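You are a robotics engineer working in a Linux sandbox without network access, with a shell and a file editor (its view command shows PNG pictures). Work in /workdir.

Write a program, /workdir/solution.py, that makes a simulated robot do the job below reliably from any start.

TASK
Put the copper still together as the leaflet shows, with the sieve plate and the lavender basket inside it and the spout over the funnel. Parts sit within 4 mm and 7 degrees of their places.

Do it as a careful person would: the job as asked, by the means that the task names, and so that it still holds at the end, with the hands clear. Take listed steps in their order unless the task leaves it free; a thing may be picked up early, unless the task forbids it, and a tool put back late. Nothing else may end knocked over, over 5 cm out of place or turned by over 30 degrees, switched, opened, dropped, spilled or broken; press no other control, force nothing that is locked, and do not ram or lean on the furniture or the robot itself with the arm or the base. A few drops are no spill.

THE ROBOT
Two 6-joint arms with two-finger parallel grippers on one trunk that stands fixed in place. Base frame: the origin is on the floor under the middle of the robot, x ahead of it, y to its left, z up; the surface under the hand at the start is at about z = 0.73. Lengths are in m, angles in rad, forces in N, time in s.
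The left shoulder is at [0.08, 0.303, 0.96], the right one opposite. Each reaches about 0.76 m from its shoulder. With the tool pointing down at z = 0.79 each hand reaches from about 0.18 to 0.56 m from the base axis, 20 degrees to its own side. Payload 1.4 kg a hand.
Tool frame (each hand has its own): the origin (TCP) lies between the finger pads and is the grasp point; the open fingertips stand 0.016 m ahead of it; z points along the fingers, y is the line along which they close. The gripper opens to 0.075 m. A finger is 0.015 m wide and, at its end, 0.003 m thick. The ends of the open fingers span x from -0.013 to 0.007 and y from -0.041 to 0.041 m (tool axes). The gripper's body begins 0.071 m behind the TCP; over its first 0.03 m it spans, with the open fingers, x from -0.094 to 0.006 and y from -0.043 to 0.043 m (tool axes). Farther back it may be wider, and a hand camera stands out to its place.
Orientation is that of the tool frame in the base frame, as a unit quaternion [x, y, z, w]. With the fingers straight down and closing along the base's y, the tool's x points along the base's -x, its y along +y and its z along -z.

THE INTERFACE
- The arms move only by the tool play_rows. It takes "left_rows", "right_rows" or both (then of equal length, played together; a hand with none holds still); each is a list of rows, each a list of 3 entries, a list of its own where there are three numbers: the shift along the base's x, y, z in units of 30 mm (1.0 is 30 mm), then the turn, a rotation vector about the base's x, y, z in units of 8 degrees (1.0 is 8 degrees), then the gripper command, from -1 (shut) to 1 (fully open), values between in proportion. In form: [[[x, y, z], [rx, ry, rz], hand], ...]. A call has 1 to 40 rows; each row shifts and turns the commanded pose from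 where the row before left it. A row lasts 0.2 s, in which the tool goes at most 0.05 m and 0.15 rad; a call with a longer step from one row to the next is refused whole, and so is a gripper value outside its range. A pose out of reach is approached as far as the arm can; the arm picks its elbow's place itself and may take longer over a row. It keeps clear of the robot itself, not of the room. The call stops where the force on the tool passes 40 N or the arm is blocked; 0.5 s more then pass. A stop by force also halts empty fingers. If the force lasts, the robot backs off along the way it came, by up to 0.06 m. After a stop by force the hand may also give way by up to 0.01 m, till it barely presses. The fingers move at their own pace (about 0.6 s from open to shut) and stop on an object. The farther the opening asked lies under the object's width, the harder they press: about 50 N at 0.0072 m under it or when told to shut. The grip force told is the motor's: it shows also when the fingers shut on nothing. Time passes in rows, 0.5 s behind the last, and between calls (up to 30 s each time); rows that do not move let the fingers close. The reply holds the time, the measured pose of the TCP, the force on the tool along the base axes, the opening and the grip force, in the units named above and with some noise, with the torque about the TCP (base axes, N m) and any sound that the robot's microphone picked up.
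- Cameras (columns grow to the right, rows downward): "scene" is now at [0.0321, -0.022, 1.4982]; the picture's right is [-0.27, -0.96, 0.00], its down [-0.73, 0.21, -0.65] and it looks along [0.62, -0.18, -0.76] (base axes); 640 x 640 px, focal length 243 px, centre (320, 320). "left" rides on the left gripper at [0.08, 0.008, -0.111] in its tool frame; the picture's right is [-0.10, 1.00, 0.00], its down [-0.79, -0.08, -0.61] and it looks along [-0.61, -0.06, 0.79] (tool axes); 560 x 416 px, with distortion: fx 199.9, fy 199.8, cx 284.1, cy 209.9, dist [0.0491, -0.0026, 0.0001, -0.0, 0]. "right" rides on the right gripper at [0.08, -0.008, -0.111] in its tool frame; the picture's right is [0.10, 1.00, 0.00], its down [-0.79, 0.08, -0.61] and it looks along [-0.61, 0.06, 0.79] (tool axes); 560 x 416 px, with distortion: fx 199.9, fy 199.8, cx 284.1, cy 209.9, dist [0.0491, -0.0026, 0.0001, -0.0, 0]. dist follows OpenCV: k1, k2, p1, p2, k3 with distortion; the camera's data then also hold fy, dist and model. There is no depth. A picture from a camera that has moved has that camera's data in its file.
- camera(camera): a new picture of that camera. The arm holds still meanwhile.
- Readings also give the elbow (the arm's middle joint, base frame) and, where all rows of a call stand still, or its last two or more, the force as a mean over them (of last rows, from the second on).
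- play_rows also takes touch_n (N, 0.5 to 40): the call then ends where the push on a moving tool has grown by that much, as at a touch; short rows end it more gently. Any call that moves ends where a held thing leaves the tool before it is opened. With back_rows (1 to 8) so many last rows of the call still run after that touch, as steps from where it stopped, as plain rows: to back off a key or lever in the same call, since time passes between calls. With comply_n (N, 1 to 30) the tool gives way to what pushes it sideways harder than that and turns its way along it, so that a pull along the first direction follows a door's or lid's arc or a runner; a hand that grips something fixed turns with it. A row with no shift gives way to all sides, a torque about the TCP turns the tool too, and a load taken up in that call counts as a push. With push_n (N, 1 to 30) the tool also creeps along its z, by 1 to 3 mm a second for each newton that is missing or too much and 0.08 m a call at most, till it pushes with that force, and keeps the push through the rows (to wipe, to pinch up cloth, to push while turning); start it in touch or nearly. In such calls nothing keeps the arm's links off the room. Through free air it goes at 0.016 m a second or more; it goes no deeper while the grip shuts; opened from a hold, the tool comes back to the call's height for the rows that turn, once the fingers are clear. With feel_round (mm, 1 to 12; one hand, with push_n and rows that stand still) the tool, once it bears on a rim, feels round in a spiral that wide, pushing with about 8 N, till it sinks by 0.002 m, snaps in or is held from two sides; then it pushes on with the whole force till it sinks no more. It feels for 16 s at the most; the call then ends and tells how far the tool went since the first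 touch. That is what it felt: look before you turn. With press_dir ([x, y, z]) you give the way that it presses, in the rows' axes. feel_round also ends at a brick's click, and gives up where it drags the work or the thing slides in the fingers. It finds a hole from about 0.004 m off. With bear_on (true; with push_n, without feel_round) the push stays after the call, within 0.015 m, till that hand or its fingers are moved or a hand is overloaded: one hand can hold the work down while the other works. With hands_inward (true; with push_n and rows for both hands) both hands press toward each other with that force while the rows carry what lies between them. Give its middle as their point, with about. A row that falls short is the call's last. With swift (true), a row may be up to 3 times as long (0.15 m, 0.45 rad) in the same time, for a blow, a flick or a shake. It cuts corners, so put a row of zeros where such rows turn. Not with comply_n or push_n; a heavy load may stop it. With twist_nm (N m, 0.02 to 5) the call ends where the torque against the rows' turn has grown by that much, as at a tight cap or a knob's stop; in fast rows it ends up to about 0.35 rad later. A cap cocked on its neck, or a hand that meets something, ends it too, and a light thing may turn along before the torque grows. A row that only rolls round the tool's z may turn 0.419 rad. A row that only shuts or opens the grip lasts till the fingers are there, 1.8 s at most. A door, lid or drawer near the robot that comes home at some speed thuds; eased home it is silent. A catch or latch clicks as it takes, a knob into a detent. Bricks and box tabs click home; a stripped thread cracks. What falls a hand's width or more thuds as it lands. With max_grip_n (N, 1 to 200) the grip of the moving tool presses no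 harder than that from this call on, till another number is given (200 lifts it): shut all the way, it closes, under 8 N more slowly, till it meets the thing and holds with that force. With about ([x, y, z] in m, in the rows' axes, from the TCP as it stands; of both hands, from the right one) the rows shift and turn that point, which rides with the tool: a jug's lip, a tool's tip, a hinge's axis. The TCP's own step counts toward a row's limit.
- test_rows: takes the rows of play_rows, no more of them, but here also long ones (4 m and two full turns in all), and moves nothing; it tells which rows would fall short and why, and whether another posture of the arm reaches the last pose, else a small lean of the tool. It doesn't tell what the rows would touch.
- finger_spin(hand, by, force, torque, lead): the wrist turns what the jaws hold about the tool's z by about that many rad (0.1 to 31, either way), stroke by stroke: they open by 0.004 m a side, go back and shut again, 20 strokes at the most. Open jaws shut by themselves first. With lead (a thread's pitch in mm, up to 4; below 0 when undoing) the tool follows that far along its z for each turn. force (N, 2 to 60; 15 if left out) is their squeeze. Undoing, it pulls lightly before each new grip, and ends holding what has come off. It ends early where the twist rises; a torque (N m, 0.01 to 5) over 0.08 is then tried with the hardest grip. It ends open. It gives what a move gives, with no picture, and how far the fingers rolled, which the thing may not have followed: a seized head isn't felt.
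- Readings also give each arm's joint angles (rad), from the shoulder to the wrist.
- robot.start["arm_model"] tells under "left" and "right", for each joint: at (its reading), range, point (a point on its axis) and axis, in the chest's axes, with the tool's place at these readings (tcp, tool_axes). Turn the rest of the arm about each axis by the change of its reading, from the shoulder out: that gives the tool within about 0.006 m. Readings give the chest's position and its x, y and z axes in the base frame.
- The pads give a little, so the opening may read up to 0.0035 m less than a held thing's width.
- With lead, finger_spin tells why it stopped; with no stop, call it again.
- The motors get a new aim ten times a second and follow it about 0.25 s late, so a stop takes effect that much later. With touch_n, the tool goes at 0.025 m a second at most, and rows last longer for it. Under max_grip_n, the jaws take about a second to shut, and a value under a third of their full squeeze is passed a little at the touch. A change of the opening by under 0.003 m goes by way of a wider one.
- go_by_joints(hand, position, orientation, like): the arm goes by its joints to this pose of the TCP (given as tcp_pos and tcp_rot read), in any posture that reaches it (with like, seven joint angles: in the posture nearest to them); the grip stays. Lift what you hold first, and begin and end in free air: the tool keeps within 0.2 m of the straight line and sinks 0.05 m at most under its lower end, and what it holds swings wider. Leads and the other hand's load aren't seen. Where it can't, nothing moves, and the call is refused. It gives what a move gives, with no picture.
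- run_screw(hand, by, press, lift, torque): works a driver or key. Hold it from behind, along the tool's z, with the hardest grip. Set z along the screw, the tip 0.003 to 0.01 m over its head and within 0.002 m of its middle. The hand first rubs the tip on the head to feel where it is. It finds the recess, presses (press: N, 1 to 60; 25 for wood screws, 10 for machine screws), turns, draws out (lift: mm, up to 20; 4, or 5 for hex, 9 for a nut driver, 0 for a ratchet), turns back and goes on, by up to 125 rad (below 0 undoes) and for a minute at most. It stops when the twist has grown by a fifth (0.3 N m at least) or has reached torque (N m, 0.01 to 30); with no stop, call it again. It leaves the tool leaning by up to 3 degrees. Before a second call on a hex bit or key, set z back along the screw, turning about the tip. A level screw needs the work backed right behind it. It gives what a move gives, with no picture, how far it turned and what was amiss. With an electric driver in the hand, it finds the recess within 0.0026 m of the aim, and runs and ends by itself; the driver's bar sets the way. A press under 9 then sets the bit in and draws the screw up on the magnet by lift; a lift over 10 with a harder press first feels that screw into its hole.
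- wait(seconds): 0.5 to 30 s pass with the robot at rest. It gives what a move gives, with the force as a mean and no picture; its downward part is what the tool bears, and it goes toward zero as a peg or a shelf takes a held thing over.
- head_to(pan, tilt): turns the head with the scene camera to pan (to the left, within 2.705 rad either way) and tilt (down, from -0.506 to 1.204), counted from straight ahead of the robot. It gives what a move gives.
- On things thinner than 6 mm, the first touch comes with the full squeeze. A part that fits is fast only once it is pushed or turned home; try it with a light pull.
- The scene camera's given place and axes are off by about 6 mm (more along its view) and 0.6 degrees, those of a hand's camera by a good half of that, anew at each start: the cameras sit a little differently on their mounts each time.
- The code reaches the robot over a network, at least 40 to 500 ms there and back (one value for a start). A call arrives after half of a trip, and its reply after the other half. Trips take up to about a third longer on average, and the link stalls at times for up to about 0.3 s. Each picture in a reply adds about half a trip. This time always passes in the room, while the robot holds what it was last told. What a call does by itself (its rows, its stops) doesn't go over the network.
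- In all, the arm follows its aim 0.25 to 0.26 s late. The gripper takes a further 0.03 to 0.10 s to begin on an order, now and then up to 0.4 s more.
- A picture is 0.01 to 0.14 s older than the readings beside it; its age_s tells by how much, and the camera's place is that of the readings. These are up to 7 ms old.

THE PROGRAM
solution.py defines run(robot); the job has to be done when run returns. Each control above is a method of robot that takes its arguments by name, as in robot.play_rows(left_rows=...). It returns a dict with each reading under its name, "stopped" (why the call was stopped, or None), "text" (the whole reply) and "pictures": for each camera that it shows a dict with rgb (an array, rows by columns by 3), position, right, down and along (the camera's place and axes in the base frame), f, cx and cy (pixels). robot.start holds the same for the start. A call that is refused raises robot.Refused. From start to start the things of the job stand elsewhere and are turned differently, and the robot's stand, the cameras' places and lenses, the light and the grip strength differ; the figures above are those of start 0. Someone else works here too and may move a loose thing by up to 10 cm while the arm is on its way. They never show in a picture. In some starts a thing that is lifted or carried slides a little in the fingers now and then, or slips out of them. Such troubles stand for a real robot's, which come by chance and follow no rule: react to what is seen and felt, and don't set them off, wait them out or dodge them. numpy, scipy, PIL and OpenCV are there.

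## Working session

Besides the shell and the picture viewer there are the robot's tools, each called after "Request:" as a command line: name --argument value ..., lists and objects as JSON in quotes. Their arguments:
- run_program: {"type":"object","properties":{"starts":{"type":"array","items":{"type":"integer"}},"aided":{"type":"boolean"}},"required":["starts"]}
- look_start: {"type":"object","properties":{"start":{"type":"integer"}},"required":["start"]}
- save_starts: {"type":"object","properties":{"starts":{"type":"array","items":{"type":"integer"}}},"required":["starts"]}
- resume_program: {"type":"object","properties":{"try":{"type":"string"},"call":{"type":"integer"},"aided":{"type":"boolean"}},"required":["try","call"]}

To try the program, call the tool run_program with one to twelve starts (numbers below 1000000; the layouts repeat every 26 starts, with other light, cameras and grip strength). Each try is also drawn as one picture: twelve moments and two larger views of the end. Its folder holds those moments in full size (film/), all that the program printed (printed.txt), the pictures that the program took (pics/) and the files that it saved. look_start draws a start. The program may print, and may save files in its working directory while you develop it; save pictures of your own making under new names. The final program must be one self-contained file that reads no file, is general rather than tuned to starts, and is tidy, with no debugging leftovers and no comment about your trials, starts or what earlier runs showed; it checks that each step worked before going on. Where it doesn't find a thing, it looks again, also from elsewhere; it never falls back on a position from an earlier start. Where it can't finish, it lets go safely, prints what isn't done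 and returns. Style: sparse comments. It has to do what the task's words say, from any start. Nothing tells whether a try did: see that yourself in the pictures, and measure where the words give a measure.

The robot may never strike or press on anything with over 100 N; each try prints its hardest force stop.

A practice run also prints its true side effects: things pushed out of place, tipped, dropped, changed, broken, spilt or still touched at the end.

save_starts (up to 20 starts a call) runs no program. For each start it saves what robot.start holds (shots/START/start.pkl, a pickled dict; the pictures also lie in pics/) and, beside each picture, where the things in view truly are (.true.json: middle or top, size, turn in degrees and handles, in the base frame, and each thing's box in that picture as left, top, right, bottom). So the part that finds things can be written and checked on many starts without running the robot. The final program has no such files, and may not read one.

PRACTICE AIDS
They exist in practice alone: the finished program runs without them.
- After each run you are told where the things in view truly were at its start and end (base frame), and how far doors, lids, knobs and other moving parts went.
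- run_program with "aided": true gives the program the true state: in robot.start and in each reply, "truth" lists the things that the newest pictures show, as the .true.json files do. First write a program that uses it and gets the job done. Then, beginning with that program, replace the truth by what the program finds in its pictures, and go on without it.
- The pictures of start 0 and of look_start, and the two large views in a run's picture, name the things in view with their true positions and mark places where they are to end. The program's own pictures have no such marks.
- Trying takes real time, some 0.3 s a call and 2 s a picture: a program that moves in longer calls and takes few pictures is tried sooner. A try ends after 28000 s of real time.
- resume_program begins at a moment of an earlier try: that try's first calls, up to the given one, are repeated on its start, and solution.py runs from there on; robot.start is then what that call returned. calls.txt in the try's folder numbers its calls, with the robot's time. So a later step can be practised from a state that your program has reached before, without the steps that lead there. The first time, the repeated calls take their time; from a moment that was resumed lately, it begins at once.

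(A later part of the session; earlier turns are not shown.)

```bash
cd /workdir/src; cat e_belief.py f_rig.py
```

```text
# ---------------------------------------------------------------- estimation

def variances(*sigmas):
    return np.diag(np.concatenate([np.atleast_1d(s) for s in sigmas]) ** 2.0)


def loose(shift, turn):
    return variances([shift * MM] * 3, [turn * DEG] * 3)


def resting(shift, yaw, height=0.1, tilt=0.1):
    return variances(np.array([shift, shift, height]) * MM, np.array([tilt, tilt, yaw]) * DEG)


def both(R):
    return np.kron(np.eye(2), R[:3, :3])


ZEROS, PLAY, GIVE, STAND, LENS = slice(0, 6), slice(6, 12), slice(12, 17), slice(17, 23), slice(23, 29)
BACKLASH, SLACK = 2.1e-3, np.array([1.8, 0.8, 1.2, 1.5, 1.2, 1.2]) * 1e-3
COMPLIANCE = np.array([0.011, 0.009, 0.052, 0.12, 0.08])
ARM_PRIOR = variances(np.array([1, 1.3, 1.5, 2.5, 2.5, 2.5]) * DEG, SLACK, [0.004, 0.005, 0.015, 0.04, 0.05],
                      [5 * MM] * 3, np.array([0.7, 1, 0.01]) * DEG, np.array([2.5, 2.5, 4]) * MM, [0.5 * DEG] * 3)
HEAD_PRIOR = variances(np.array([6, 6, 12]) * MM, [0.8 * DEG] * 3)


def model_error(shape, T, view):
    """How wrong a fit may be however many edges it has. Size tells little of distance, and ovals little of pitch."""
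    centre = apply(T, shape.centre)
    sight = centre - view.pose[:3, 3]
    cov = variances([0.08 * MM + 4e-4 * norm(sight)] * 3, [0.15 * MM / shape.radius] * 3)
    cov[:3, :3] += np.outer(sight, sight) * (0.7 * MM / shape.girth) ** 2
    pitch = cross(unit(sight), T[:3, 2])
    cov[3:, 3:] += np.outer(pitch, pitch) * (2.5 * DEG * (0.021 / shape.radius) ** 2) ** 2
    return lever(centre) @ cov @ lever(centre).T


class Belief:
    """One Kalman filter over the arms' errors (joint zeros, play, sag, camera mount) and the poses of all things."""

    def __init__(self):
        self.error = {'left': np.zeros(29), 'right': np.zeros(29), 'scene': np.zeros(6)}
        self.q = {hand: np.zeros(6) for hand in HANDS}
        self.lag = {hand: 0.0 for hand in HANDS}
        self.pose, self.holder, self.slot, self.start, self.cov = {}, {}, {}, {}, np.zeros((0, 0))
        self.last_seen = {}
        self.forget_certainty()

    def forget_certainty(self):
        """Makes room for going through the same pictures again, without drifting from the nominal robot."""
        priors = {'left': ARM_PRIOR, 'right': ARM_PRIOR, 'scene': HEAD_PRIOR}
        if self.start:
            self.correct(-sum(self.cov[:, self.slot[name]] @ (self.start[name] / np.diag(prior))
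                              for name, prior in priors.items()))
        for name, prior in priors.items():
            self.reset(name, prior)
            self.error[name][PLAY] = 0
            self.start[name] = self.error[name].copy()

    def reset(self, name, cov):
        if name not in self.slot:
            self.slot[name] = slice(len(self.cov), len(self.cov) + len(cov))
            self.cov = np.pad(self.cov, (0, len(cov)))
        s = self.slot[name]
        self.cov[s], self.cov[:, s] = 0, 0
        self.cov[s, s] = cov

    def put(self, name, T, cov):
        self.pose[name] = T
        self.holder.pop(name, None)
        self.reset(name, cov)

    def drop(self, name):
        self.last_seen[name] = self.world(name)
        del self.pose[name]
        self.holder.pop(name, None)

    def loosen(self, name, cov):
        self.cov[self.slot[name], self.slot[name]] += cov

    def advance(self, hand, q):
        """Takes a new joint reading. The first joint lags by its backlash; other play is forgotten with distance."""
        keep = np.exp(-norm(q - self.q[hand]) / 0.3)
        s = np.arange(PLAY.start, PLAY.stop) + self.slot[hand].start
        self.lag[hand] = np.clip(self.lag[hand] + self.q[hand][0] - q[0], -BACKLASH, BACKLASH)
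        self.q[hand] = q
        self.error[hand][PLAY] *= keep
        self.cov[s] *= keep
        self.cov[:, s] *= keep
        self.cov[s, s] += (1 - keep ** 2) * SLACK ** 2

    def bend(self, hand, q):
        e = self.error[hand]
        return e[ZEROS] + e[PLAY] + sag(hand, q) @ (COMPLIANCE + e[GIVE]) + self.lag[hand] * np.eye(6)[0]

    def joints(self, hand):
        return self.q[hand] + self.bend(hand, self.q[hand])

    def reading_for(self, hand, joints):
        return joints - self.bend(hand, joints - self.bend(hand, joints))

    def stand(self, hand):
        """Where the arm is really mounted, as a motion of its nominal place."""
        return nudged(frame(root(hand)), self.error[hand][STAND]) @ frame(-root(hand))

    def tool(self, hand):
        return self.stand(hand) @ forward(hand, self.joints(hand))

    def lens(self, name):
        e = self.error[name][-6:]
        return frame(e[:3], rot(e[3:]))

    def world(self, name):
        return self.tool(self.holder[name]) @ self.pose[name] if name in self.holder else self.pose[name]

    def camera(self, view):
        return (self.tool(view.name) @ MOUNT[view.name] if view.name in HANDS else view.told) @ self.lens(view.name)

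    def tool_jacobian(self, hand):
        points, axes, _ = chain(hand, self.joints(hand))
        stand = self.stand(hand)
        points, axes = apply(stand, points), axes @ stand[:3, :3].T
        S = np.vstack([cross(points, axes).T, axes.T])
        A = np.zeros((6, len(self.cov)))
        A[:, self.slot[hand]] = np.hstack([S, S, S @ sag(hand, self.q[hand]), lever(points[0]), np.zeros((6, 6))])
        return A

    def camera_jacobian(self, view):
        A = self.tool_jacobian(view.name) if view.name in HANDS else np.zeros((6, len(self.cov)))
        stop = self.slot[view.name].stop
        A[:, stop - 6:stop] = lever(view.pose[:3, 3]) @ both(view.pose)
        return A

    def jacobian(self, name):
        """How the state twists a thing, or a hand, about the world's origin."""
        if name in HANDS:
            return self.tool_jacobian(name)
        hand = self.holder.get(name)
        A = self.tool_jacobian(hand) if hand else np.zeros((6, len(self.cov)))
        A[:, self.slot[name]] = lever(self.world(name)[:3, 3]) @ (both(self.tool(hand)) if hand else np.eye(6))
        return A

    def hand_over(self, name, hand):
        """From now on the thing rides with this hand, or rests in the world if there is none."""
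        T, A = self.world(name), self.jacobian(name)
        A = lever(-T[:3, 3]) @ (A - self.tool_jacobian(hand) if hand else A)
        self.holder.pop(name, None)
        if hand:
            self.holder[name] = hand
            T, A = inv(self.tool(hand)) @ T, both(self.tool(hand)).T @ A
        F = np.eye(len(self.cov))
        F[self.slot[name]] = A
        self.pose[name], self.cov = T, F @ self.cov @ F.T

    def correct(self, step):
        for name, s in self.slot.items():
            if name in self.error:
                self.error[name] += step[s]
            elif name in self.pose:
                self.pose[name] = nudged(self.pose[name], step[s])

    def measure(self, A, miss, noise):
        gain = np.linalg.solve(A @ self.cov @ A.T + noise, A @ self.cov).T
        self.cov = self.cov - gain @ A @ self.cov
        self.cov = (self.cov + self.cov.T) / 2
        self.correct(gain @ miss)

    def expect(self, name, T, noise, parent=None):
        """A thing should be at this pose, which is as uncertain as its parent's."""
        now, A = self.world(name), self.jacobian(name) - (self.jacobian(parent) if parent else 0)
        self.measure(lever(-now[:3, 3]) @ A, difference(T, now), noise)

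    def centre_in_grip(self, name, point):
        """This point of a held thing lies midway between the pads."""
        T, A = self.pose[name], np.zeros((1, len(self.cov)))
        A[0, self.slot[name]] = np.r_[Y, cross(T[:3, :3] @ point, Y)]
        self.loosen(name, np.outer(A[0, self.slot[name]], A[0, self.slot[name]]) * (2 * MM) ** 2)
        self.measure(A, -apply(T, point)[1:2], variances(0.25 * MM))

    def observe(self, view, layout):
        """Fits all things to the edges of a picture. `layout` lists name, shape and pose of what may be in it."""
        identity, total, seen = np.eye(len(self.cov)), np.zeros(len(self.cov)), {}
        for lap in range(4):
            view.pose, view.blockers = self.camera(view), layout(view)
            camera, groups = self.camera_jacobian(view), []
            for name, shape, T in view.blockers:
                owner = name.split(':')[0]
                if name.endswith(':') or not view.may_show(shape, T):
                    continue
                outline = Outline(view, shape, T, name)
                if len(outline) >= 8:
                    A = self.jacobian(owner) - camera
                    doubt = np.sqrt(dot(outline.jacobian @ (A @ self.cov @ A.T), outline.jacobian))
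                    doubt = np.minimum(doubt, (20, 2, 1, 1)[lap])
                    outline.search(min(int(3 + 2.5 * doubt.max()), 36))
                    groups.append((name, outline, A, doubt, model_error(shape, T, view)))
            if not groups:
                return {}
            step = np.zeros(len(self.cov))
            if lap == 0 and np.median(np.concatenate([g[3] for g in groups])) > 2.5:
                step, ease = self.best_guess(groups, camera), (0.3, 0.2, 0.15, 0.1)
            else:
                ease = (1, 0.7, 0.5, 0.35, 0.2, 0.1, 0, 0, 0)
            for share in ease:
                H, b = np.zeros_like(identity), np.zeros(len(identity))
                for name, outline, A, doubt, floor in groups:
                    J, blur = outline.jacobian, np.hypot(0.6, share * doubt)
                    moved = J @ (A @ step)
                    sure, miss = outline.match(moved, blur)
                    weighted = J.T * sure / blur ** 2
                    damp = np.linalg.inv(np.eye(6) + weighted @ J @ floor)
                    H += A.T @ (damp @ weighted @ J) @ A
                    b += A.T @ (damp @ weighted @ (miss + moved + J @ (A @ total)))
                posterior = np.linalg.solve(identity + self.cov @ H, self.cov)
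                step = posterior @ b - total
            self.correct(step)
            total += step
            moves = {g[0]: g[1].jacobian @ (g[2] @ step) for g in groups}
            seen = {g[0]: (g[1].support(moves[g[0]]), g[1].weight.sum()) for g in groups}
            if max(np.percentile(abs(m), 80) for m in moves.values()) < 1.2 and ease[-1] == 0:
                break
        self.cov = (posterior + posterior.T) / 2
        view.pose, view.blockers = self.camera(view), layout(view)
        return seen

    def best_guess(self, groups, camera):
        """Searches the camera poses that the belief allows for the one whose edges fit best."""
        spread_ = camera @ self.cov @ camera.T
        gain = self.cov @ camera.T @ np.linalg.inv(spread_)
        every = max(sum(len(g[1]) for g in groups) // 400, 1)
        J = np.vstack([g[1].jacobian @ (g[2] @ gain) for g in groups])[::every]
        found = np.vstack([g[1].found for g in groups])[::every]
        trust = np.vstack([g[1].trust * g[1].weight[:, None] for g in groups])[::every]
        rng, factor = np.random.default_rng(0), np.linalg.cholesky(spread_)
        offsets = np.arange(-60, 61)
        guesses = rng.normal(size=(3000, 6))
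        for blur, jitter in ((4, 0.35), (3, 0.2), (2, 0.1), (1.5, 0.05), (1.2, 0)):
            table = (trust[..., None] * np.exp(-0.5 * ((found[..., None] - offsets) / blur) ** 2)).max(1)
            moved = np.clip(np.rint(guesses @ (J @ factor).T).astype(int) + 60, 0, 120)
            score = table[np.arange(len(J)), moved].sum(1) - 0.5 * dot(guesses, guesses)
            best = guesses[np.argsort(-score)[:30]]
            guesses = np.repeat(best, 40, 0) + jitter * rng.normal(size=(1200, 6))
        return gain @ factor @ best[0]


# ---------------------------------------------------------------- the robot

def from_quaternion(q):
    return rot(2 * np.arctan2(norm(q[:3]), q[3]) * unit(np.array(q[:3], float)))


class Rig:
    """The robot's controls. All moves are relative to the last reading, which also updates the belief."""

    def __init__(self, robot, belief):
        self.robot, self.belief, self.reading = robot, belief, {}
        self.opening, self.offsets = {hand: OPEN for hand in HANDS}, {hand: [] for hand in HANDS}
        self.take(robot.start)

    def take(self, reply):
        self.reading.update(reply)
        for hand in HANDS:
            offset = np.median(self.offsets[hand] or [np.zeros(6)], axis=0)
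            self.belief.advance(hand, inverse(hand, nudged(self.read_pose(hand), offset))[0])
        return reply.get('stopped')

    def read_pose(self, hand):
        return frame(self.reading[hand + '_tcp_pos'], from_quaternion(self.reading[hand + '_tcp_rot']))

    def width(self, hand):
        return self.reading[hand + '_grip_width']

    def push(self, hand):
        return self.reading.get(hand + '_mean force', self.reading[hand + '_contact_force'])[2]

    def pose(self, hand):
        return forward(hand, self.belief.q[hand])

    def play(self, hand, poses, still=2, **options):
        """Leads the hand through poses, one a row. Returns why it was stopped, if it was."""
        poses = [self.pose(hand), *poses]
        steps = [difference(b, a) for a, b in zip(poses, poses[1:])] + [np.zeros(6)] * still
        grip = float(np.clip(2 * self.opening[hand] / OPEN - 1, -1, 1))
        rows = [[(s[:3] / 0.03).tolist(), (s[3:] / (8 * DEG)).tolist(), grip] for s in steps]
        for first in range(0, len(rows), 40):
            try:
                stopped = self.take(self.robot.play_rows(**{hand + '_rows': rows[first:first + 40]}, **options))
            except self.robot.Refused as refusal:
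                stopped = f'refused ({refusal})'
            if stopped:
                return stopped
        return None

    def follow(self, hand, route, pace=0.035):
        """Moves along straight lines in joint space through these readings, easing in and out."""
        route = np.array([self.belief.q[hand], *route])
        leg, t = spread(abs(np.diff(route, axis=0)).max(1) + 1e-9, 0.004)
        poses = forward(hand, np.vstack([route[:1], route[leg] + np.diff(route, axis=0)[leg] * t[:, None], route[-1:]]))
        turn = norm(np.diff(poses[:, :3, :3], axis=0), axis=(1, 2)) / np.sqrt(2)
        shift = norm(np.diff(poses[:, :3, 3], axis=0), axis=1)
        run = np.r_[0, np.cumsum(np.maximum(shift, turn / 3.3) / pace)]
        speeds = np.minimum(np.arange(int(run[-1]) + 4) + 1, 3)
        marks = np.cumsum(np.minimum(speeds, speeds[::-1]))
        return self.play(hand, poses[np.searchsorted(run, marks / marks[-1] * run[-1]).clip(0, len(run) - 1)])

    def set_opening(self, hand, width, **options):
        self.opening[hand] = width
        return self.play(hand, [], **options)

    def turn_head(self, pan, tilt):
        self.take(self.robot.head_to(pan=pan, tilt=tilt))

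    def photo(self, camera):
        """A hand camera's place is the finer reading of its tool, and shows the offset of the other one."""
        view = View(camera, self.robot.camera(camera=camera)['pictures'][camera])
        if camera in HANDS:
            tool = view.told @ inv(MOUNT[camera])
            self.offsets[camera].append(difference(tool, self.read_pose(camera)))
            self.belief.advance(camera, inverse(camera, tool)[0])
        view.q, view.width = dict(self.belief.q), {hand: self.width(hand) for hand in HANDS}
        return view
```

```bash
cd /workdir/src; cat h_world.py
```

```text
# ---------------------------------------------------------------- the world as believed

BOARDS = ('boiler board', 'cooler board')
SURE = 0.42  # share of a thing's edges that a picture must confirm
FLOORS = {'boiler board': (0.012, 0.008), 'cooler board': (0.016, 0.004), 'base': (0.016,)}
SLOTS = {'pillar': (-0.07, -0.105, 0.004), 'swan': (0, 0.112, 0.007)}  # their holders on the cooler board
RECESSES = [(-0.052, 0.092, 0.03), (0.052, 0.092, 0.02), (0.052, -0.005, 0.02)]
HIDDEN_BY = {'burner': 'stove', 'sieve': 'column', 'basket': 'helmet'}
WOBBLY = ('funnel', 'thermometer')
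REVERSIBLE = ('stove', 'pillar')
TOWER = ('stove', 'boiler', 'column', 'helmet')


@functools.cache
def attitudes(name, upright):
    """The rotations in which a part is looked for: standing, or else leaning and lying."""
    if upright:
        return spins(24) if name == 'swan' else spins(6, np.pi / 2) if name == 'pillar' else spins(1)
    if name == 'swan':
        return [R @ side for side in SWAN_SIDES for R in spins(36)]
    return [R @ turns(1, tilt * DEG) for tilt in [20, 40] + rest_tilts(name)[:-1 if name in REVERSIBLE else None]
            for R in spins(max(int(20 * np.sin(tilt * DEG)), 1))]


def faintness(name, T):
    """The share of its edges that a thing loses in the shadow of what it lies on."""
    return 0.05 * (name == 'swan' and tilt_of(T) > 1)


def straightened(shape, T):
    return frame(apply(T, shape.centre), turns(2, yaw_of(T))) @ frame(-shape.centre)


def spun(name, target, like):
    """The target pose, turned as the part's symmetry allows to come nearest to another pose."""
    ways, spin = PARTS[name].ways, yaw_of(inv(target) @ like)
    return target @ flat(0, 0, 0, spin - (wrap(spin, 2 * np.pi / ways) if ways else 0))


def bearers(name):
    return [PARTS[name].parent] + ['coil'] * (name == 'swan')


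def drawn(name):
    """A part's place on the base by the drawing."""
    return drawn(PARTS[name].parent) + PARTS[name].seat if name in PARTS else np.zeros(3)


class World:
    def __init__(self):
        self.belief, self.cloth, self.seated, self.misses = Belief(), np.zeros((0, 3)), set(), []
        self.log = {}  #dev

    def arm(self, hand):
        return Arm(hand, self.belief.stand(hand))

    def layout(self, view):
        """Name, shape and pose of all that a view may show. A name that ends in a colon only hides things."""
        belief = self.belief
        return [(name, SHAPES[name], belief.world(name)) for name in belief.pose] + self.robot_layout(view)

    def robot_layout(self, view):
        layout = [('platform:', PLATFORM, np.eye(4))]
        for hand in HANDS:
            T, own = self.belief.tool(hand), view.name == hand
            layout += [(f'{hand}:{side}' if own else ':', shape, T @ frame(Y * side * view.width[hand] / 2))
                       for side, shape in FINGERS.items()] + [(':', PALM, T)]
            if not own:
                arm = Tube(limbs(hand, self.belief.joints(hand)) / MM, LIMB_RADIUS / MM, ANY)
                layout += [(':', CAMERAS[hand], T), (':', Shape(arm, step=0.06), np.eye(4))]
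        return layout

    def observe(self, view):
        view.seen = self.belief.observe(view, self.layout)
        view.fixed = [entry for entry in view.blockers if ':' in entry[0] or entry[0] in self.belief.holder]

    def find_lean(self, name, view):
        """A top-heavy part may have tipped to any side in its seat."""
        belief, shape = self.belief, SHAPES[name]
        view.pose, view.blockers = belief.camera(view), [entry for entry in self.layout(view) if entry[0] != name]
        T = belief.pose[name]
        A = lever(T[:3, 3] - apply(T, shape.centre))
        starts = [T] + [nudged(T, np.r_[0, 0, 0, 7 * DEG * R[0]]) for R in spins(8)]
        fits = [fit(shape, U, A @ resting(1, 1, 0.5, 2) @ A.T, [view]) for U in starts]
        belief.pose[name] = max(fits, key=lambda f: f[1] - 0.2 * norm(difference(f[0], T)))[0]

    def review(self, views):
        """Goes through the pictures again, now that more is known of what they show."""
        belief, now = self.belief, dict(self.belief.q)
        belief.forget_certainty()
        for name, T in belief.pose.items():
            belief.reset(name, self.doubt(name, T))
        for view in views:
            for hand in HANDS:
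                belief.advance(hand, view.q[hand])
            self.observe(view)
        for hand in HANDS:
            belief.advance(hand, now[hand])

    @staticmethod
    def doubt(name, T):
        if name not in PARTS:
            return resting(15, 3)
        return resting(3, 10, 2) if tilt_of(T) < 1e-3 else loose(3, 8)

    def explain(self, clues, without=()):
        things = [(n, SHAPES[n], T) for n, T in self.belief.pose.items() if n not in (*without, *self.belief.holder)]
        for clue in clues:
            clue.explain(things + clue.view.fixed)

    def places(self, step, heights):
        return grid(self.belief.pose['table'][:2, 3] - (0.07, 0), (0.28, 0.53), step, TABLE + np.array(heights))

    def find_fixtures(self, clues, names=('table', 'base', 'leaflet')):
        """Finds those of these large things that are not known yet, and tells whether all are known now."""
        belief = self.belief
        for name in [name for name in names if name not in belief.pose]:
            self.explain(clues)
            if name == 'table':
                spots, rotations = grid((0.55, -0.15), (0.2, 0.3), 0.05, [0]).reshape(-1, 3)[:, :2], spins(1)
            elif 'table' not in belief.pose:
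                break
            elif name == 'leaflet':
                spots = grid(belief.pose['table'][:2, 3] + (0.2, -0.1), (0.1, 0.3), 0.05, [0]).reshape(-1, 3)[:, :2]
                rotations = turns(2, np.arange(-120, -59, 6) * DEG)
            else:
                spots, rotations = seeds(SHAPES[name], clues, self.places(0.005, [0.014]), 5), spins(60)
            found = candidates(SHAPES[name], clues, spots, rotations, lambda spot: [0], resting(10, 4), 5)
            if found and found[0][0] > (SURE if name != 'table' else 0.2):
                belief.put(name, flat(*found[0][2][:2, 3], TABLE, yaw_of(found[0][2])), resting(15, 3))
        return all(name in belief.pose for name in names)

    def follow_base(self):
        """The base was found in a new place: what is seated on it has gone along."""
        belief = self.belief
        if 'base' in belief.last_seen:
            move = belief.pose['base'] @ inv(belief.last_seen.pop('base'))
            for name in self.seated & self.resting_parts().keys():
                belief.put(name, move @ belief.pose[name], loose(3, 1))

    def find_boards(self, clues):
        self.explain(clues, BOARDS)
        places = self.places(0.005, [0.014])[:, :, 0]
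        wood = ground_map(clues, places, LIKENESS[PINE] - LIKENESS[GREY])
        left = places[..., 1] > self.belief.pose['table'][1, 3]
        for name, side in zip(BOARDS, (left, ~left)):
            spot, R = best_patch(wood * side, places, (0.1, 0.145))
            rotations = [R @ turns(2, (half + a) * DEG) for half in (0, 180) for a in (-3, 0, 3)]
            found = candidates(SHAPES[name], clues, [spot], rotations, lambda spot: [0], resting(10, 4), 4, 8)
            if found and found[0][0] > SURE:
                ways = [flat(*found[0][2][:2, 3], TABLE, yaw_of(found[0][2]) + half) for half in (0, np.pi)]
                self.belief.put(name, max(ways, key=lambda T: self.holders_filled(T, clues)), resting(15, 3))

    @staticmethod
    def holders_filled(board, clues):
        """The evidence for parts in the holders of a board at this pose, which tells its ends apart."""
        evidence = 0
        for name, slot in SLOTS.items():
            T = board @ frame(slot)
            views = [c.view for c in best_views(clues, T[:3, 3] + 0.04 * Z, 5)]
            evidence += fit(SHAPES[name], T, resting(4, 3, 2), views)[1]
        return evidence

    def homes(self, name):
        """The holder and the seat in which a part may be."""
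        pose = self.belief.pose
        slot = [apply(pose['cooler board'], np.array(SLOTS[name]))] if name in SLOTS and 'cooler board' in pose else []
        return slot + ([self.goal(name)[:3, 3]] if self.ready_for(name) else [])

    def floors(self, name, spot):
        """The heights above the table at which a part may stand near a spot."""
        heights, inside = [home[2] - TABLE for home in self.homes(name) if norm(home[:2] - spot) < 0.03], False
        for board in FLOORS.keys() & self.belief.pose.keys():
            beyond = (abs(apply(inv(self.belief.pose[board]), np.r_[spot, 0])) - SHAPES[board].cloud.max(0))[:2].max()
            heights += FLOORS[board] * int(beyond < 0.025)
            inside |= beyond < -0.025
        return sorted(set(heights + [0] * (not inside)))

    def collides(self, name, T):
        if self.ready_for(name) and norm(self.goal(name)[:3, 3] - T[:3, 3]) < 0.02:
            return False
        points, pose = apply(T, SHAPES[name].cloud[::7]), self.belief.pose
        if any(SHAPES[n].pieces[0].distance(apply(inv(pose[n]) @ T, SHAPES[name].centre)) < 2 * MM
               for n in FLOORS if n in pose):
            return True
        return any(norm(apply(U, SHAPES[n].centre) - points.mean(0)) < 0.1
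                   and (SHAPES[n].distance(apply(inv(U), points)) < -2 * MM).mean() > 0.05
                   for n, U in self.resting_parts().items() if n != name)

    def polish(self, name, T, clues):
        """Fits a part once more, finds the bucket's spout, and sets it straight if it seems to stand."""
        shape = SHAPES[name]
        clues = best_views(clues, apply(T, shape.centre), 6)
        if name == 'bucket':
            options = [T @ frame(R=R) for R in spins(60)]
            T = max(options, key=lambda U: sum(c.scan(shape, U, np.zeros((1, 3)))[0] for c in clues))
        views = [c.view for c in clues]
        T, support, _ = fit(shape, T, loose(3, 10), views)
        if name == 'swan' and tilt_of(T) > 20 * DEG:
            T, support = self.refit_swan(T, views)
        if tilt_of(T) < 20 * DEG:
            U, standing, _ = fit(shape, straightened(shape, T), resting(3, 10, 3), views)
            if standing > support - 0.04 or tilt_of(T) < 4 * DEG:
                return straightened(shape, U), standing
        return T, support

    def refit_swan(self, T, views):
        """A fallen swan neck also nearly fits when slid along its bow or sunk into its shadow."""
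        shape, bow = SHAPES['swan'], frame((-0.019, 0, 0.002))
        for angles in (np.arange(-18, 19, 6), (-3, 0, 3)):
            slid = T @ bow @ frame(R=turns(1, np.array(angles) * DEG)) @ inv(bow)
            lying = [toppled('swan', U) for U in slid]
            lying = [shifted(U, (TABLE + floor - apply(U, shape.cloud)[:, 2].min()) * Z)
                     for U in lying for floor in self.floors('swan', apply(U, shape.centre)[:2])]
            fits = [fit(shape, U, loose(3, 6), views) for U in [*slid, *lying]]
            T, support, _ = max(fits, key=lambda f: f[1] * np.sqrt(f[2]))
        return T, support

    def find_parts(self, names, clues, least=0.0):
        """Accepts the clearest finds first, so that their pixels no longer mislead the search for the rest."""
        belief, tried, pool = self.belief, {(name, upright): [] for name in names for upright in (True, False)}, []
        for upright, count, bar in ((True, 2, 0.56), (True, 2, 0.56), (True, 3, 0.53), (False, 2, 0.5), (True, 6, 0.47),
                                    (False, 3, 0.44), (False, 3, 0.38)):
            missing = [name for name in names if name not in belief.pose and bar > least]
            if missing:
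                self.explain(clues)
            for name in missing:
                shape, before = TUB if name == 'bucket' else SHAPES[name], tried[name, upright]
                spots = [] if before else [home[:2] for home in self.homes(name)]
                if not (spots and upright and name in SLOTS):
                    heights = shape.centre[2] + np.array([0, 0.014] if upright else [-0.01, 0.004])
                    spots += seeds(shape, clues, self.places(0.005, heights), count, before)
                before += spots
                found = candidates(shape, clues, spots, attitudes(name, upright), functools.partial(self.floors, name),
                                   loose(3, 6 if upright else 12), count + 1)
                pool += [(support, self.distrust(name, T), name, T) for support, _, T in found if support > 0.3]
            for support, distrust, name, T in sorted(pool, key=lambda entry: entry[1] - entry[0]):
                wanted = name in missing and name not in belief.pose
                if wanted and support - distrust > bar - 0.08 and not self.collides(name, T):
                    T, better = self.polish(name, T, clues)
                    if max(support, better) - distrust > bar:
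                        belief.put(name, T, self.doubt(name, T))
                        self.log[name] = (support, better, bar)  #dev

    def distrust(self, name, T):
        """Grows each time that a closer look did not show the part at this place."""
        misses = sum(n == name and norm(apply(T - U, SHAPES[n].centre)) < 0.015 for n, U in self.misses)
        return 0.05 * misses - faintness(name, T)

    def find_cloth(self, clues):
        """Models green cloth as a mound over its footprint."""
        self.explain(clues)
        places = self.places(0.003, [0.01])[:, :, 0]
        green = ground_map(clues, places, LIKENESS[GREEN] ** 2, False) > 0.5
        green = cv2.morphologyEx(green.astype(np.uint8), cv2.MORPH_OPEN, np.ones((5, 5)))
        depth = cv2.distanceTransform(green, cv2.DIST_L2, 3)
        self.cloth = (places + Z * np.minimum(0.003 * 1.6 * depth, 0.11)[..., None])[depth > 0]

    def terrain(self, without=(), floor=TABLE):
        """The obstacles. What was lost from sight may still be about where it was."""
        belief = self.belief
        points = [apply(T, SHAPES[name].cloud) for name, T in (dict(self.misses) | belief.pose).items()
                  if name not in (*without, 'table', *belief.holder)]
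        y = belief.pose['table'][1, 3] if 'table' in belief.pose else -0.03
        trunk = np.array(rectangle(-0.03, 0, 0.11, 0.09)), 2
        wall = np.array(rectangle(0.35, y - 0.62, 0.55, 0.05)), 2
        cabinet = np.array(rectangle(0.45, y + 0.7, 0.45, 0.05)), 0.95
        return Terrain(np.vstack(points + [self.cloth]), [trunk, wall, cabinet], floor)

    def free_spots(self, name, terrain, count=14):
        """Level spots with room for a part, well spread, away from the base and the table's edge."""
        belief, reach = self.belief, SHAPES[name].radius
        spots = grid(belief.pose['table'][:2, 3], (0.31, 0.49), 0.01, [0]).reshape(-1, 3)
        ring = np.vstack([spins(16)[:, 0] * r for r in np.linspace(0, 0.8 * reach + 0.006, 6)])
        heights = terrain.layers[0, terrain.cells(spots[:, None] + ring)]
        spots[:, 2] = heights[:, 0]
        good = (np.ptp(heights, axis=1) < MM) & (spots[:, 2] < TABLE + 0.02)
        good &= SHAPES['base'].distance(apply(inv(belief.pose['base']), spots)) > reach + 0.02
        for x, y, r in RECESSES * ('boiler board' in belief.pose):
            for side in (1, -1):
                good &= norm(spots - apply(belief.pose['boiler board'], side * np.array([x, y, 0])), axis=1) > r + reach
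        spots = spots[good & (np.min([norm(spots - root(hand), axis=1) for hand in HANDS], 0) < 0.58)]
        room = terrain.room(spots * (1, 1, 0) + (TABLE + 0.051) * Z)
        merit = room - 0.05 * norm(spots[:, :2] - (0.38, -0.05), axis=1)
        chosen = []
        while len(chosen) < count and len(spots):
            chosen.append(spots[merit.argmax()])
            far = norm(spots - chosen[-1], axis=1) > 0.06
            spots, merit = spots[far], merit[far]
        return chosen

    def swivels(self, terrain):
        """Poses of the swan neck with its inlet on the holder's post and its outlet in the hole or on level ground."""
        slot, inlet = self.belief.pose['cooler board'] @ frame(SLOTS['swan']), frame((-0.06, 0, 0.065))
        poses, cloud = [slot], SHAPES['swan'].cloud
        for R in spins(12)[1:]:
            pivot = slot @ inlet @ frame(R=R)
            ground = terrain.layers[0, terrain.cells(apply(pivot, 0.12 * X + 0.016 * spins(8)[:, 0]))]
            T = pivot @ frame(R=turns(1, (slot[2, 3] - ground.max()) / 0.12)) @ inv(inlet)
            clear = terrain.room(apply(T, cloud[(cloud[:, 0] > -0.04) & (cloud[:, 2] > 9 * MM)])).min() > 6 * MM
            on_table = (abs(apply(T, 0.06 * X) - self.belief.pose['table'][:3, 3])[:2] < (0.32, 0.5)).all()
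            poses += [T] * int(np.ptp(ground) < MM and ground.max() < TABLE + 0.02 and clear and on_table)
        return poses

    def stopovers(self, name, T, terrain, shunned=None):
        """Batches of ways to put a part down for a while, as its poses at release and at rest, the plainest first."""
        def away(point):
            return shunned is None or norm((point - shunned)[:2]) > 0.14

        def way(release, rest, R, spot):
            pose = standing(name, R @ release, spot)
            return pose, pose if rest is release else standing(name, R @ rest, spot)

        if name == 'swan' and 'cooler board' in self.belief.pose:
            yield [(pose, pose) for pose in self.swivels(terrain) if away(pose[:3, 3])]
        spots = [spot for spot in self.free_spots(name, terrain) if away(spot)]
        for group in relay_attitudes(name, T):
            for some in [spots[:5], spots[5:]] if sum(yaws for _, _, yaws in group) > 8 else [spots]:
                yield [way(release, rest, R, spot)
                       for release, rest, yaws in group for spot in some for R in spins(yaws)]

    def plan(self, name, wanted, shunned=None, whim=0, without=()):
        """The next carry of a part: with room to spare if that goes well enough, else tight or by a makeshift grip."""
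        T, terrain, plans = self.belief.pose[name], self.terrain([name, *without]), []
        goal, arms = self.goal(name) if wanted else None, [self.arm(hand) for hand in HANDS]
        for makeshift, spare in itertools.product((False, True)[:2 - len(without)], (ROOMY, TIGHT)):
            stopovers = self.stopovers(name, T, terrain, shunned)
            plan = plan_transfer(grasps_of(name, makeshift), T, goal, arms, terrain, stopovers, spare, whim)
            plans += [plan._replace(cost=plan.cost + 4 * (spare == TIGHT))] if plan else []
            if any(plan.cost < (30 if spare == ROOMY and not makeshift else 45) for plan in plans):
                break
            T = T @ flat(0, 0, 0, 0 if PARTS[name].ways else np.pi / AROUND)
        return min(plans, key=lambda plan: plan.cost, default=None)

    def crowder(self, name):
        """The nearest loose part without which this one could be taken."""
        parts = self.resting_parts()
        distances = {n: norm((T - parts[name])[:2, 3]) for n, T in parts.items() if n != name and n not in self.seated}
        return next((n for n in sorted(distances, key=distances.get)[:3] if self.plan(name, True, without=[n])), None)

    def resting_parts(self):
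        return {name: T for name, T in self.belief.pose.items() if name in PARTS and name not in self.belief.holder}

    def ready_for(self, name):
        return 'base' in self.belief.pose and all(self.in_place(n) for n in bearers(name) if n != 'base')

    def seat(self, name):
        """Where a part belongs on the parts under it."""
        pose, part = self.belief.pose, PARTS[name]
        yaw, parent = yaw_of(pose['base']), pose[part.parent]
        if name == 'swan':
            inlet, outlet = apply(parent, 0.056 * Z), apply(pose['coil'], 0.078 * Z)
            return flat(*(inlet + outlet)[:2] / 2, parent[2, 3] + part.seat[2], np.arctan2(*(outlet - inlet)[1::-1]))
        if name == 'bucket':
            yaw += wrap(yaw_of(parent) - yaw, np.pi / 2) / 2
        return flat(*apply(parent, part.seat), yaw)

    def astray(self, name, T):
        return (T[:3, 3] - apply(self.belief.pose['base'], drawn(name))) * (1, 1, 0)

    def goal(self, name):
        """A part's seat, whose play is used to get back towards the drawing."""
        seat = self.seat(name)
        astray = self.astray(name, seat) * (name in (*TOWER, 'sieve', 'basket', 'funnel'))
        return shifted(seat, -unit(astray) * min(0.7 * norm(astray), 0.9 * MM))

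    def misfit(self, name):
        """The twist from a part's seat to where it is, about its middle."""
        T, centre = self.belief.world(name), frame(SHAPES[name].centre)
        return difference(T @ centre, spun(name, self.seat(name), T) @ centre)

    def fault(self, name):
        """How far a part is from its seat and from the drawing, as a share of what is allowed."""
        off, astray = self.misfit(name), self.astray(name, self.belief.world(name))
        return max(norm(off[:3]) / (3.5 * MM), norm(off[3:]) / DEG / (4.5 if name in WOBBLY else 6),
                   norm(astray) / MM / (3.2 if name in TOWER else 4.5))

    def in_place(self, name):
        return name in self.seated and name in self.resting_parts() and self.ready_for(name) and self.fault(name) < 1.6

    def inside(self, name):
        """Whether a part seems to be down in its seat, rather than beside it or on its rim."""
        off = self.misfit(name)
        return norm(off[:2]) < 5 * MM and abs(off[2]) < 2.8 * MM and norm(off[3:]) < (12 if name in WOBBLY else 5) * DEG

    def settle(self, name, limit=1.0):
        """A part that is seen to stand about straight stands exactly so, in its seat or on a known floor."""
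        T = self.belief.pose[name]
        self.seated.discard(name)
        if self.ready_for(name) and self.inside(name):
            noise = resting(0.7, 99, 0.4, 5) if name in WOBBLY else resting(2, 99, 0.4, 0.7)
            self.belief.expect(name, spun(name, self.seat(name), T), noise, PARTS[name].parent)
            if self.fault(name) < limit:
                self.seated.add(name)
        elif tilt_of(T) < 2.5 * DEG:
            holders = [home[2] for home in self.homes(name) if norm(home - T[:3, 3]) < 0.008]
            z = min(holders or TABLE + np.array(self.floors(name, T[:2, 3])), key=lambda z: abs(z - T[2, 3]))
            if holders or abs(z - T[2, 3]) < 2.5 * MM:
                self.belief.expect(name, flat(*T[:2, 3], z, yaw_of(T)), resting(99, 99, 0.3, 0.3))

    def covered(self, name):
        """Whether a seated part bears or hides a later one, which then vouches for it."""
        later = [n for n in PARTS if name in bearers(n) or HIDDEN_BY.get(name) == n]
        return name in self.seated and any(map(self.in_place, later))

    def blocker(self, name):
        """The highest of the later parts that stand over this part or over its seat."""
        parts, order = self.resting_parts(), list(PARTS)
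        own = [apply(T, SHAPES[name].cloud[::5]) for T in (self.belief.world(name), self.goal(name))]
        zone = Terrain(np.vstack(own) * (1, 1, -1), floor=-9)
        clouds = {n: apply(T, SHAPES[n].cloud[::5]) for n, T in parts.items() if order.index(n) > order.index(name)}
        over = [n for n, cloud in clouds.items() if (cloud[:, 2] > -zone.layers[1, zone.cells(cloud)]).any()]
        return max(over, key=lambda n: clouds[n][:, 2].max(), default=None)
```

```bash
cd /workdir/src; cat i_plan.py
```

```text
# ---------------------------------------------------------------- obstacles and paths

CELL, RINGS = 2 * MM, (0, 1, 2, 3, 5, 8, 12, 18, 24, 28, 32, 36)
NOTHING, EFFORT = np.zeros((0, 3)), np.array([1, 1, 0.8, 0.5, 0.5, 0.3])
PARK = {hand: np.array([0.1 * side, -0.45, 2.05, 1.3, 0, 0]) for hand, side in HANDS.items()}


class Terrain:
    """A height map of points and slabs. What is clear of it is also clear all the way up."""

    def __init__(self, points, slabs=(), floor=TABLE):
        corners = np.vstack([points[:, :2]] + [outline for outline, _ in slabs])
        self.low, self.floor = corners.min(0) - 0.08, floor
        self.size = ((corners.max(0) + 0.08 - self.low) / CELL).astype(int)
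        heights = np.full(self.size, floor, np.float32)
        np.maximum.at(heights.ravel(), self.cells(points), points[:, 2])
        heights = cv2.morphologyEx(heights, cv2.MORPH_CLOSE, np.ones((3, 3)))
        for outline, top in slabs:
            cells = ((outline - self.low) / CELL).astype(np.int32)[:, ::-1]
            inside = cv2.fillConvexPoly(np.zeros(self.size, np.uint8), cells, 1)
            heights[(inside > 0) & (heights < top)] = top
        self.layers = np.empty((len(RINGS), heights.size), np.float32)
        for k in range(RINGS[-1] + 1):
            if k in RINGS:
                self.layers[RINGS.index(k)] = heights.ravel()
            kernel = cv2.getStructuringElement(cv2.MORPH_RECT if k % 2 else cv2.MORPH_CROSS, (3, 3))
            heights = cv2.dilate(heights, kernel)

    def cells(self, points):
        x, y = (((points[..., k] - self.low[k]) / CELL).astype(np.int32).clip(0, self.size[k] - 1) for k in (0, 1))
        return x * self.size[1] + y

    def room(self, points, rings=len(RINGS)):
        """At least so far are these points from everything."""
        cells, z = self.cells(points), points[..., 2].astype(np.float32)
        room = np.minimum(z - self.layers[0, cells], RINGS[rings - 1] * CELL)
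        for k in range(1, rings):
            room = np.minimum(room, np.maximum(z - self.layers[k, cells], RINGS[k - 1] * CELL))
        (_, _, under), (front, side, top) = PLATFORM.cloud.min(0), PLATFORM.cloud.max(0)
        beside = np.maximum(points[..., 0] - front, abs(points[..., 1]) - side)
        beyond = np.maximum(beside, np.maximum(z - top, under - z))
        return np.minimum(room, beyond)

    def lift(self, points, ring):
        """How far these points must rise to be above all that lies within a ring's reach of them."""
        return max((self.layers[ring, self.cells(points)] - points[:, 2]).max(), 0)


@functools.cache
def probes(hand, *widths):
    """Points on a gripper that opens to these widths, with the room that each must keep."""
    cloud = FINGERS[1].cloud
    corners = FINGERS[1].pieces[0].corners
    tip = np.vstack([corners, *np.linspace(corners[1:4:2], corners[5::2], 9)[1:-1],
                     thinned(cloud[cloud[:, 2] > -0.012], 9 * MM)])
    shank = np.vstack([p.corners for p in FINGERS[1].pieces[1:]] + [thinned(cloud[cloud[:, 2] < -0.012], 0.016)])
    finger_points = np.vstack([tip + Y * w / 2 for w in widths] + [np.unique(shank, axis=0) + Y * max(widths) / 2])
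    body = np.vstack([PALM.cloud[PALM.cloud[:, 2] > -0.15], CAMERAS[hand].cloud])
    points = np.vstack([finger_points, finger_points * (1, -1, 1), thinned(body, 0.024), PALM.pieces[0].corners,
                        CAMERAS[hand].pieces[0].corners])
    return points, np.interp(-points[:, 2], (-0.005, 0.03, 0.07), (1.5 * MM, 4 * MM, 8 * MM))


def bulk(hand, q):
    """Centres of spheres that cover a gripper roughly."""
    return apply(forward(hand, q), np.array([[0, 0, -0.01], [0.05, 0, -0.11], [-0.01, 0, -0.08], [-0.07, 0, -0.08]]))


class Arm:
    """An arm where it is believed to be mounted, for planning in true joint angles."""

    def __init__(self, hand, stand):
        self.hand, self.stand = hand, stand

    def tool(self, q):
        return self.stand @ forward(self.hand, q)

    def joints(self, T):
        return inverse(self.hand, inv(self.stand) @ T)

    def link_room(self, terrain, q):
        """Room between the links and the terrain, the arm's own shoulder and the other arm, which is parked."""
        hand, idle = self.hand, other(self.hand)
        points, gripper, links = chain(hand, q)[0], bulk(hand, q), limbs(hand, q)
        own = segment_distance(gripper, points[..., :2, :] - [0.1 * Z, 0 * Z], points[..., 1:3, :]).min((-1, -2)) - 0.1
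        parked = np.vstack([bulk(idle, PARK[idle]), limbs(idle, PARK[idle])[::2]])
        apart = norm(np.concatenate([gripper, links[..., -3:, :]], -2)[..., None, :] - parked, axis=-1).min((-1, -2))
        ahead = dot(points[..., 4, :] - root(hand), turns(2, q[..., 0])[..., 0]) - 0.08
        return np.min([terrain.room(apply(self.stand, links)).min(-1) - LIMB_RADIUS, own, apart - 0.14, ahead], 0)

    def room(self, terrain, q, width, load=NOTHING):
        """Room round the whole arm. `load` holds points in the tool's frame."""
        points, keep = probes(self.hand, round(width, 3))
        points, keep = np.vstack([points, load]), np.r_[keep, np.full(len(load), 2 * MM)]
        return np.minimum((terrain.room(apply(self.tool(q), points), 8) - keep).min(-1), self.link_room(terrain, q))

    def hover(self, terrain, T, width, load=NOTHING):
        """The lowest pose straight above this one from which the arm can travel."""
        poses = shifted(T, np.outer(np.arange(0.02, 0.125, 0.005), Z))
        q, margin = self.joints(poses)
        room = np.minimum(self.room(terrain, q, width, load), 0.018)
        worse = (margin < 0.04) | ((room < 0) & (np.maximum.accumulate(room) > 0))
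        return poses[np.where(np.cumsum(worse), -1, room).argmax()]

    def route(self, terrain, start, goal, width, load=NOTHING, wanted=0.014):
        """Joint positions that lead to the goal with room to spare, or None."""
        ends = np.array([start, goal])
        tools, at_ends = self.tool(ends), np.minimum(self.room(terrain, ends, width, load), wanted) - 2.5 * MM

        def clear(a, b):
            q = np.linspace(a, b, int(abs(b - a).max() / 0.025) + 2)
            away = norm(self.tool(q)[:, None, :3, 3] - tools[:, :3, 3], axis=2)
            return (self.room(terrain, q, width, load) >= np.minimum(wanted, (at_ends + 0.15 * away).min(1))).all()

        if clear(start, goal):
            return [goal]
        rng = np.random.default_rng(0)
        shifts = np.vstack([np.outer([0.03, 0.06, 0.1, 0.15], Z), rng.normal(size=(100, 3)) * 0.05 + 0.04 * Z])
        between = rng.dirichlet((1, 1, 0.5), 500) @ [start, goal, PARK[self.hand]]
        between += rng.normal(size=(500, 6)) * (0.2, 0.3, 0.3, 0.3, 0.2, 0.3) - (0, 0.15, 0.1, 0, 0, 0)
        nodes = np.vstack([self.joints(shifted(tools[:, None], shifts))[0].reshape(-1, 6), between, PARK[self.hand]])
        nodes = nodes[(nodes > LOWEST + 0.1).all(1) & (nodes < HIGHEST - 0.1).all(1) & (nodes[:, 2] > 0.65)]
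        nodes = np.vstack([ends, nodes[self.room(terrain, nodes, width, load) > wanted + 2 * MM]])
        lengths, checked = norm((nodes[:, None] - nodes) * EFFORT, axis=2) + 0.15, set()
        for _ in range(400):
            path, before = [0], dijkstra(lengths, indices=1, return_predecessors=True)[1]
            if before[0] < 0:
                break
            while path[-1] != 1:
                path.append(before[path[-1]])
            legs = set(zip(path, path[1:]))
            blocked = [leg for leg in legs - checked if not clear(*nodes[list(leg)])]
            if not blocked:
                return nodes[path[1:]]
            checked |= legs
            for a, b in blocked:
                lengths[a, b] = lengths[b, a] = 0
        if wanted > 0.01 and terrain.floor == TABLE:
            return self.route(terrain, start, goal, width, load, wanted / 2)
        return None


# ---------------------------------------------------------------- grasps and relays

AROUND = 24
ROOMY, TIGHT = 0.018, 0.0105  # how much wider than a part the fingers come down
LET_GO = 2 / 3  # the share of that by which they open again
TOPPLY = ('funnel', 'thermometer', 'pillar')
Carry = collections.namedtuple('Carry', 'cost hand grasp axis width spare target final')


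class Grasps:
    """Tool poses in a part's frame, one row of them round the grip's axis for each place, depth and lean."""

    def __init__(self, name, makeshift):
        self.name, self.ways = name, PARTS[name].ways or AROUND
        depths = np.array([1, 5.5, 10] + [11.8] * makeshift) * MM
        grips = [(grip, 0) for grip in PARTS[name].grips]
        grips += [(grip, 3) for grip in MAKESHIFT_GRIPS.get(name, []) if makeshift]
        rows = [row for grip, penalty in grips for row in self.rows(*grip, depths, penalty)]
        self.poses, self.cost, self.width, self.axis = map(np.array, zip(*rows))

    def rows(self, a, b, width, depths, penalty):
        a, b = (end * MM * Z if np.isscalar(end) else np.array(end) * MM for end in (a, b))
        axis, length, width = frame(a, aligning(Z, unit(b - a))), norm(b - a), width * MM
        cloud, around = thinned(SHAPES[self.name].cloud, 4 * MM), np.arange(AROUND) * 2 * np.pi / AROUND
        sites = [length / 2] if length < 0.012 else np.linspace(4 * MM, length - 4 * MM, int(length / 0.015) + 2)
        for site, depth, lean in itertools.product(sites, depths, np.arange(-130, 131, 10) * DEG):
            poses = axis @ frame(site * Z, pointing(around, lean)) @ frame(-depth * Z)
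            x, _, z = apply(inv(poses[0]), np.linspace(a, b, 30)).T
            contact = length * ((z < 0.0135) & (z > -0.015) & (x < 0.005) & (x > 0.867 * z - 0.0135)).mean()
            near = cloud[norm(cloud - poses[0, :3, 3], axis=1) < 0.07]
            near = apply(inv(poses if self.ways == 1 else poses[:1]), near)
            near[..., 1] = abs(near[..., 1]) - width / 2
            pinched = np.min([p.distance(near).min(-1) for p in FINGERS[1].pieces[:2]], 0) < -1.2 * MM
            cost = np.where(pinched, np.inf, np.zeros(AROUND))
            cost += penalty + 2.5 * max(1 - contact / 0.014, 0) + 3 * (depth > 0.011)
            if self.ways == 4:
                cost += np.where(np.arange(AROUND) % 6, np.inf, 60 * site)
            if contact > 3.5 * MM and np.isfinite(cost).any():
                yield poses, cost, width, np.array([a, b])

    def room(self, terrain, hand, tools, rows, widths):
        room = np.zeros(len(tools))
        for width in set(self.width[rows]):
            points, keep = probes(hand, *(min(width + w, OPEN) for w in widths))
            these = np.flatnonzero(self.width[rows] == width)
            for some in np.array_split(these, len(these) // 400 + 1):
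                room[some] = (terrain.room(apply(tools[some], points), 6) - keep).min(1, initial=1)
        return room

    def own_cost(self, R, spare):
        """What each grasp costs wherever the part rests in this rotation, the fingers coming straight down."""
        cloud, tools = apply(frame(X, R), SHAPES[self.name].cloud), frame(X, R) @ self.poses
        lean = np.arccos(-tools[..., 2, 2].clip(-1, 1))
        cost = self.cost + (lean / (45 * DEG)) ** 2 + (tools[..., 2, 1] / 0.4) ** 2
        if R[2, 2] > 0.99:
            overhead = tools[..., 2, :3] @ unit(MOUNT['right'][:3, 3] * (1, 0, 1))
            cost += np.interp(overhead, np.cos([32 * DEG, 10 * DEG]), (0, 4))
        cost[(lean > 95 * DEG) | (abs(tools[..., 2, 1]) > 0.65)] = np.inf
        if not PARTS[self.name].ways and R[2, 2] > 0.9999:
            row = np.flatnonzero(np.isfinite(cost[:, 0]))
            which, picks = row, tools[row, 0]
        else:
            which = np.nonzero(np.isfinite(cost))
            row, picks = which[0], tools[which]
        extra = tightness(self.room(Terrain(cloud, floor=-1), 'right', picks, row, [spare]) + 1.5 * MM)
        cost[which] += extra[:, None] if which is row else extra
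        return cost

    def costs(self, arms, terrain, T, own, spare, rise):
        """The cost of every grasp for each arm with the part at T: (arms, rows, around)."""
        costs = np.full((len(arms), *own.shape), np.inf, np.float32)
        row, column = np.nonzero(np.isfinite(own))
        tools = T @ self.poses[row, column]
        for k, arm in enumerate(arms):
            q, margin = arm.joints(np.array([tools, shifted(tools, rise * Z)]))
            margin = margin.min(0)
            good = np.flatnonzero(margin > (0.07 if spare > TIGHT else 0.035))
            room = self.room(terrain, arm.hand, tools[good], row[good], [0, spare])
            if T[0, 3] < 0.38:
                low, high = (self.room(terrain, arm.hand, shifted(tools[good], up * Z), row[good], [spare])
                             for up in (0.015, 0.04))
                room = np.minimum(room, np.minimum(low, np.maximum(high, -MM)))
            room = np.minimum(room, arm.link_room(terrain, q[:, good]).min(0) / 2)
            which = row[good], column[good]
            costs[k][which] = own[which] + tightness(room) + strain(q[0, good], margin[good])
        return costs

    def folded(self, costs):
        """The least cost among grasps that the part's symmetry makes alike."""
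        return costs.reshape(2, -1, self.ways, AROUND // self.ways).min(2)


def strain(q, margin):
    return 3 * np.exp(-margin / 0.15) + 0.15 * dot(q[:, 4:], q[:, 4:])


def tightness(room):
    return np.where(room > -1.2 * MM, 4 * np.exp(-np.maximum(room, -0.01) / (2.5 * MM)) + 8 * (room < 0), np.inf)


grasps_of = functools.lru_cache(3)(Grasps)


def standing(name, R, spot):
    """The pose of a part in this rotation with its middle over a spot and its lowest point on it."""
    shape = SHAPES[name]
    return frame(spot - np.r_[(R @ shape.centre)[:2], (np.vstack(shape.hulls) @ R[2]).min()], R)


def plan_transfer(grasps, T, goal, arms, terrain, stopovers, spare, whim):
    """The next carry that brings a part nearer to its goal, if need be by way of one or two stopovers."""
    name = grasps.name
    own = functools.cache(lambda up, spare: grasps.own_cost(aligning(unit(np.array(up)), Z), spare))

    def costs(pose, spare, rise=0.03):
        return grasps.costs(arms, terrain, pose, own(tuple(pose[2, :3].round(2)), spare), spare, rise)

    def step(target, put, cost, final):
        k, row, fold = np.unravel_index((first + grasps.folded(put)).argmin(), first.shape)
        a, b = (fold + c[k, row, fold::first.shape[2]].argmin() * first.shape[2] for c in (take, put))
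        target = target @ flat(0, 0, 0, (b - a) * 2 * np.pi / AROUND)
        grasp = T @ grasps.poses[row, a]
        return Carry(cost, arms[k].hand, grasp, grasps.axis[row], grasps.width[row], spare, target, final)

    take = costs(T, spare)
    take += whim * np.random.default_rng(whim).random(take.shape[:2])[..., None]
    first = grasps.folded(take)
    best, last, stops = (np.inf,), np.zeros_like(first), []
    if goal is not None:
        put = costs(goal, LET_GO * spare, terrain.lift(apply(goal, SHAPES[name].cloud), 3) + 0.02)
        last = grasps.folded(put)
        best = step(goal, put, (first + last).min(), True)
    for batch in stopovers if np.isfinite(first).any() and np.isfinite(last).any() and best[0] > 13 else ():
        for release, rest in batch:
            put = costs(release, spare)
            again = put if rest is release else costs(rest, spare)
            penalty = (6 if name in TOPPLY else 3) + 2 * (rest is not release)
            stops.append((release, put, grasps.folded(put).ravel() + penalty, grasps.folded(again).ravel()))
        if stops:
            puts, takes = (np.array([stop[k] for stop in stops]) for k in (2, 3))
            onward = (takes + last.ravel()).min(1) if goal is not None else np.zeros(len(stops))
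            onward = np.minimum(onward, (takes + (puts + onward[:, None]).min(0)).min(1))
            total = (first.ravel() + puts).min(1) + onward
            if total.min() < best[0]:
                best = step(*stops[total.argmin()][:2], total.min(), False)
        if best[0] < 24:
            break
    return best if np.isfinite(best[0]) else None


@functools.cache
def rolling(name):
    """For each whole degree of tilt, the tilt at which a part comes to rest on level ground."""
    shape, rest = TUB if name == 'bucket' else SHAPES[name], np.arange(181)
    heights = ((shape.cloud.mean(0) - np.vstack(shape.hulls)) @ turns(1, rest * DEG)[:, 2].T).max(0)
    downhill = np.array([min(rest[max(k - 6, 0):k + 7], key=heights.__getitem__) for k in rest])
    for _ in range(40):
        rest = downhill[rest]
    return rest


def rest_tilts(name):
    return sorted(set(rolling(name)) - {0})


def toppled(name, T):
    """Where a part comes to rest that is let go of at this pose on level ground."""
    shape, tilt = SHAPES[name], tilt_of(T)
    fall = rot(unit(cross(Z, T[:3, 2])) * (rolling(name)[round(tilt / DEG)] * DEG - tilt))
    if name == 'swan':
        fall = aligning(T[:3, :3] @ SWAN_SIDES[int(T[2, 1] < 0)][2], Z)
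    return standing(name, fall @ T[:3, :3], np.r_[apply(T, shape.centre)[:2], apply(T, shape.cloud)[:, 2].min()])


def relay_attitudes(name, T):
    """Groups of ways to put a part down for a while: its rotation at release and at rest, and how many yaws to try."""
    fallen = toppled(name, T)
    as_it_is = [(T[:3, :3], fallen[:3, :3], 8)] * int(norm(difference(fallen, T)[3:]) > 5 * DEG)
    if name == 'swan':
        return [[(R, R, 12) for R in SWAN_SIDES], as_it_is]
    upright, rests, ways = np.eye(3), [tilt for tilt in rest_tilts(name) if tilt < 170], PARTS[name].ways
    rolls = spins(4)[1:] if ways == 1 else [upright]
    lying = [turns(1, tilt * DEG) @ R for tilt in rests for R in rolls]
    if ways == 1 and abs(tilt_of(T) - np.pi / 2) < 0.1:
        lying = [T[:3, :3]]
    falls = [(rest + 0.55 * (np.flatnonzero(rolling(name) == rest)[-1] - rest), rest) for rest in [0] + rests]
    falling = [(turns(1, release * DEG) @ R, turns(1, rest * DEG) @ R, 6) for release, rest in falls for R in rolls
               if rest + 10 < release < tilt_of(T) / DEG]
    return [[(upright, upright, {0: 1, 4: 5, 1: 8}[ways])], [(R, R, 8) for R in lying], falling + as_it_is]
```

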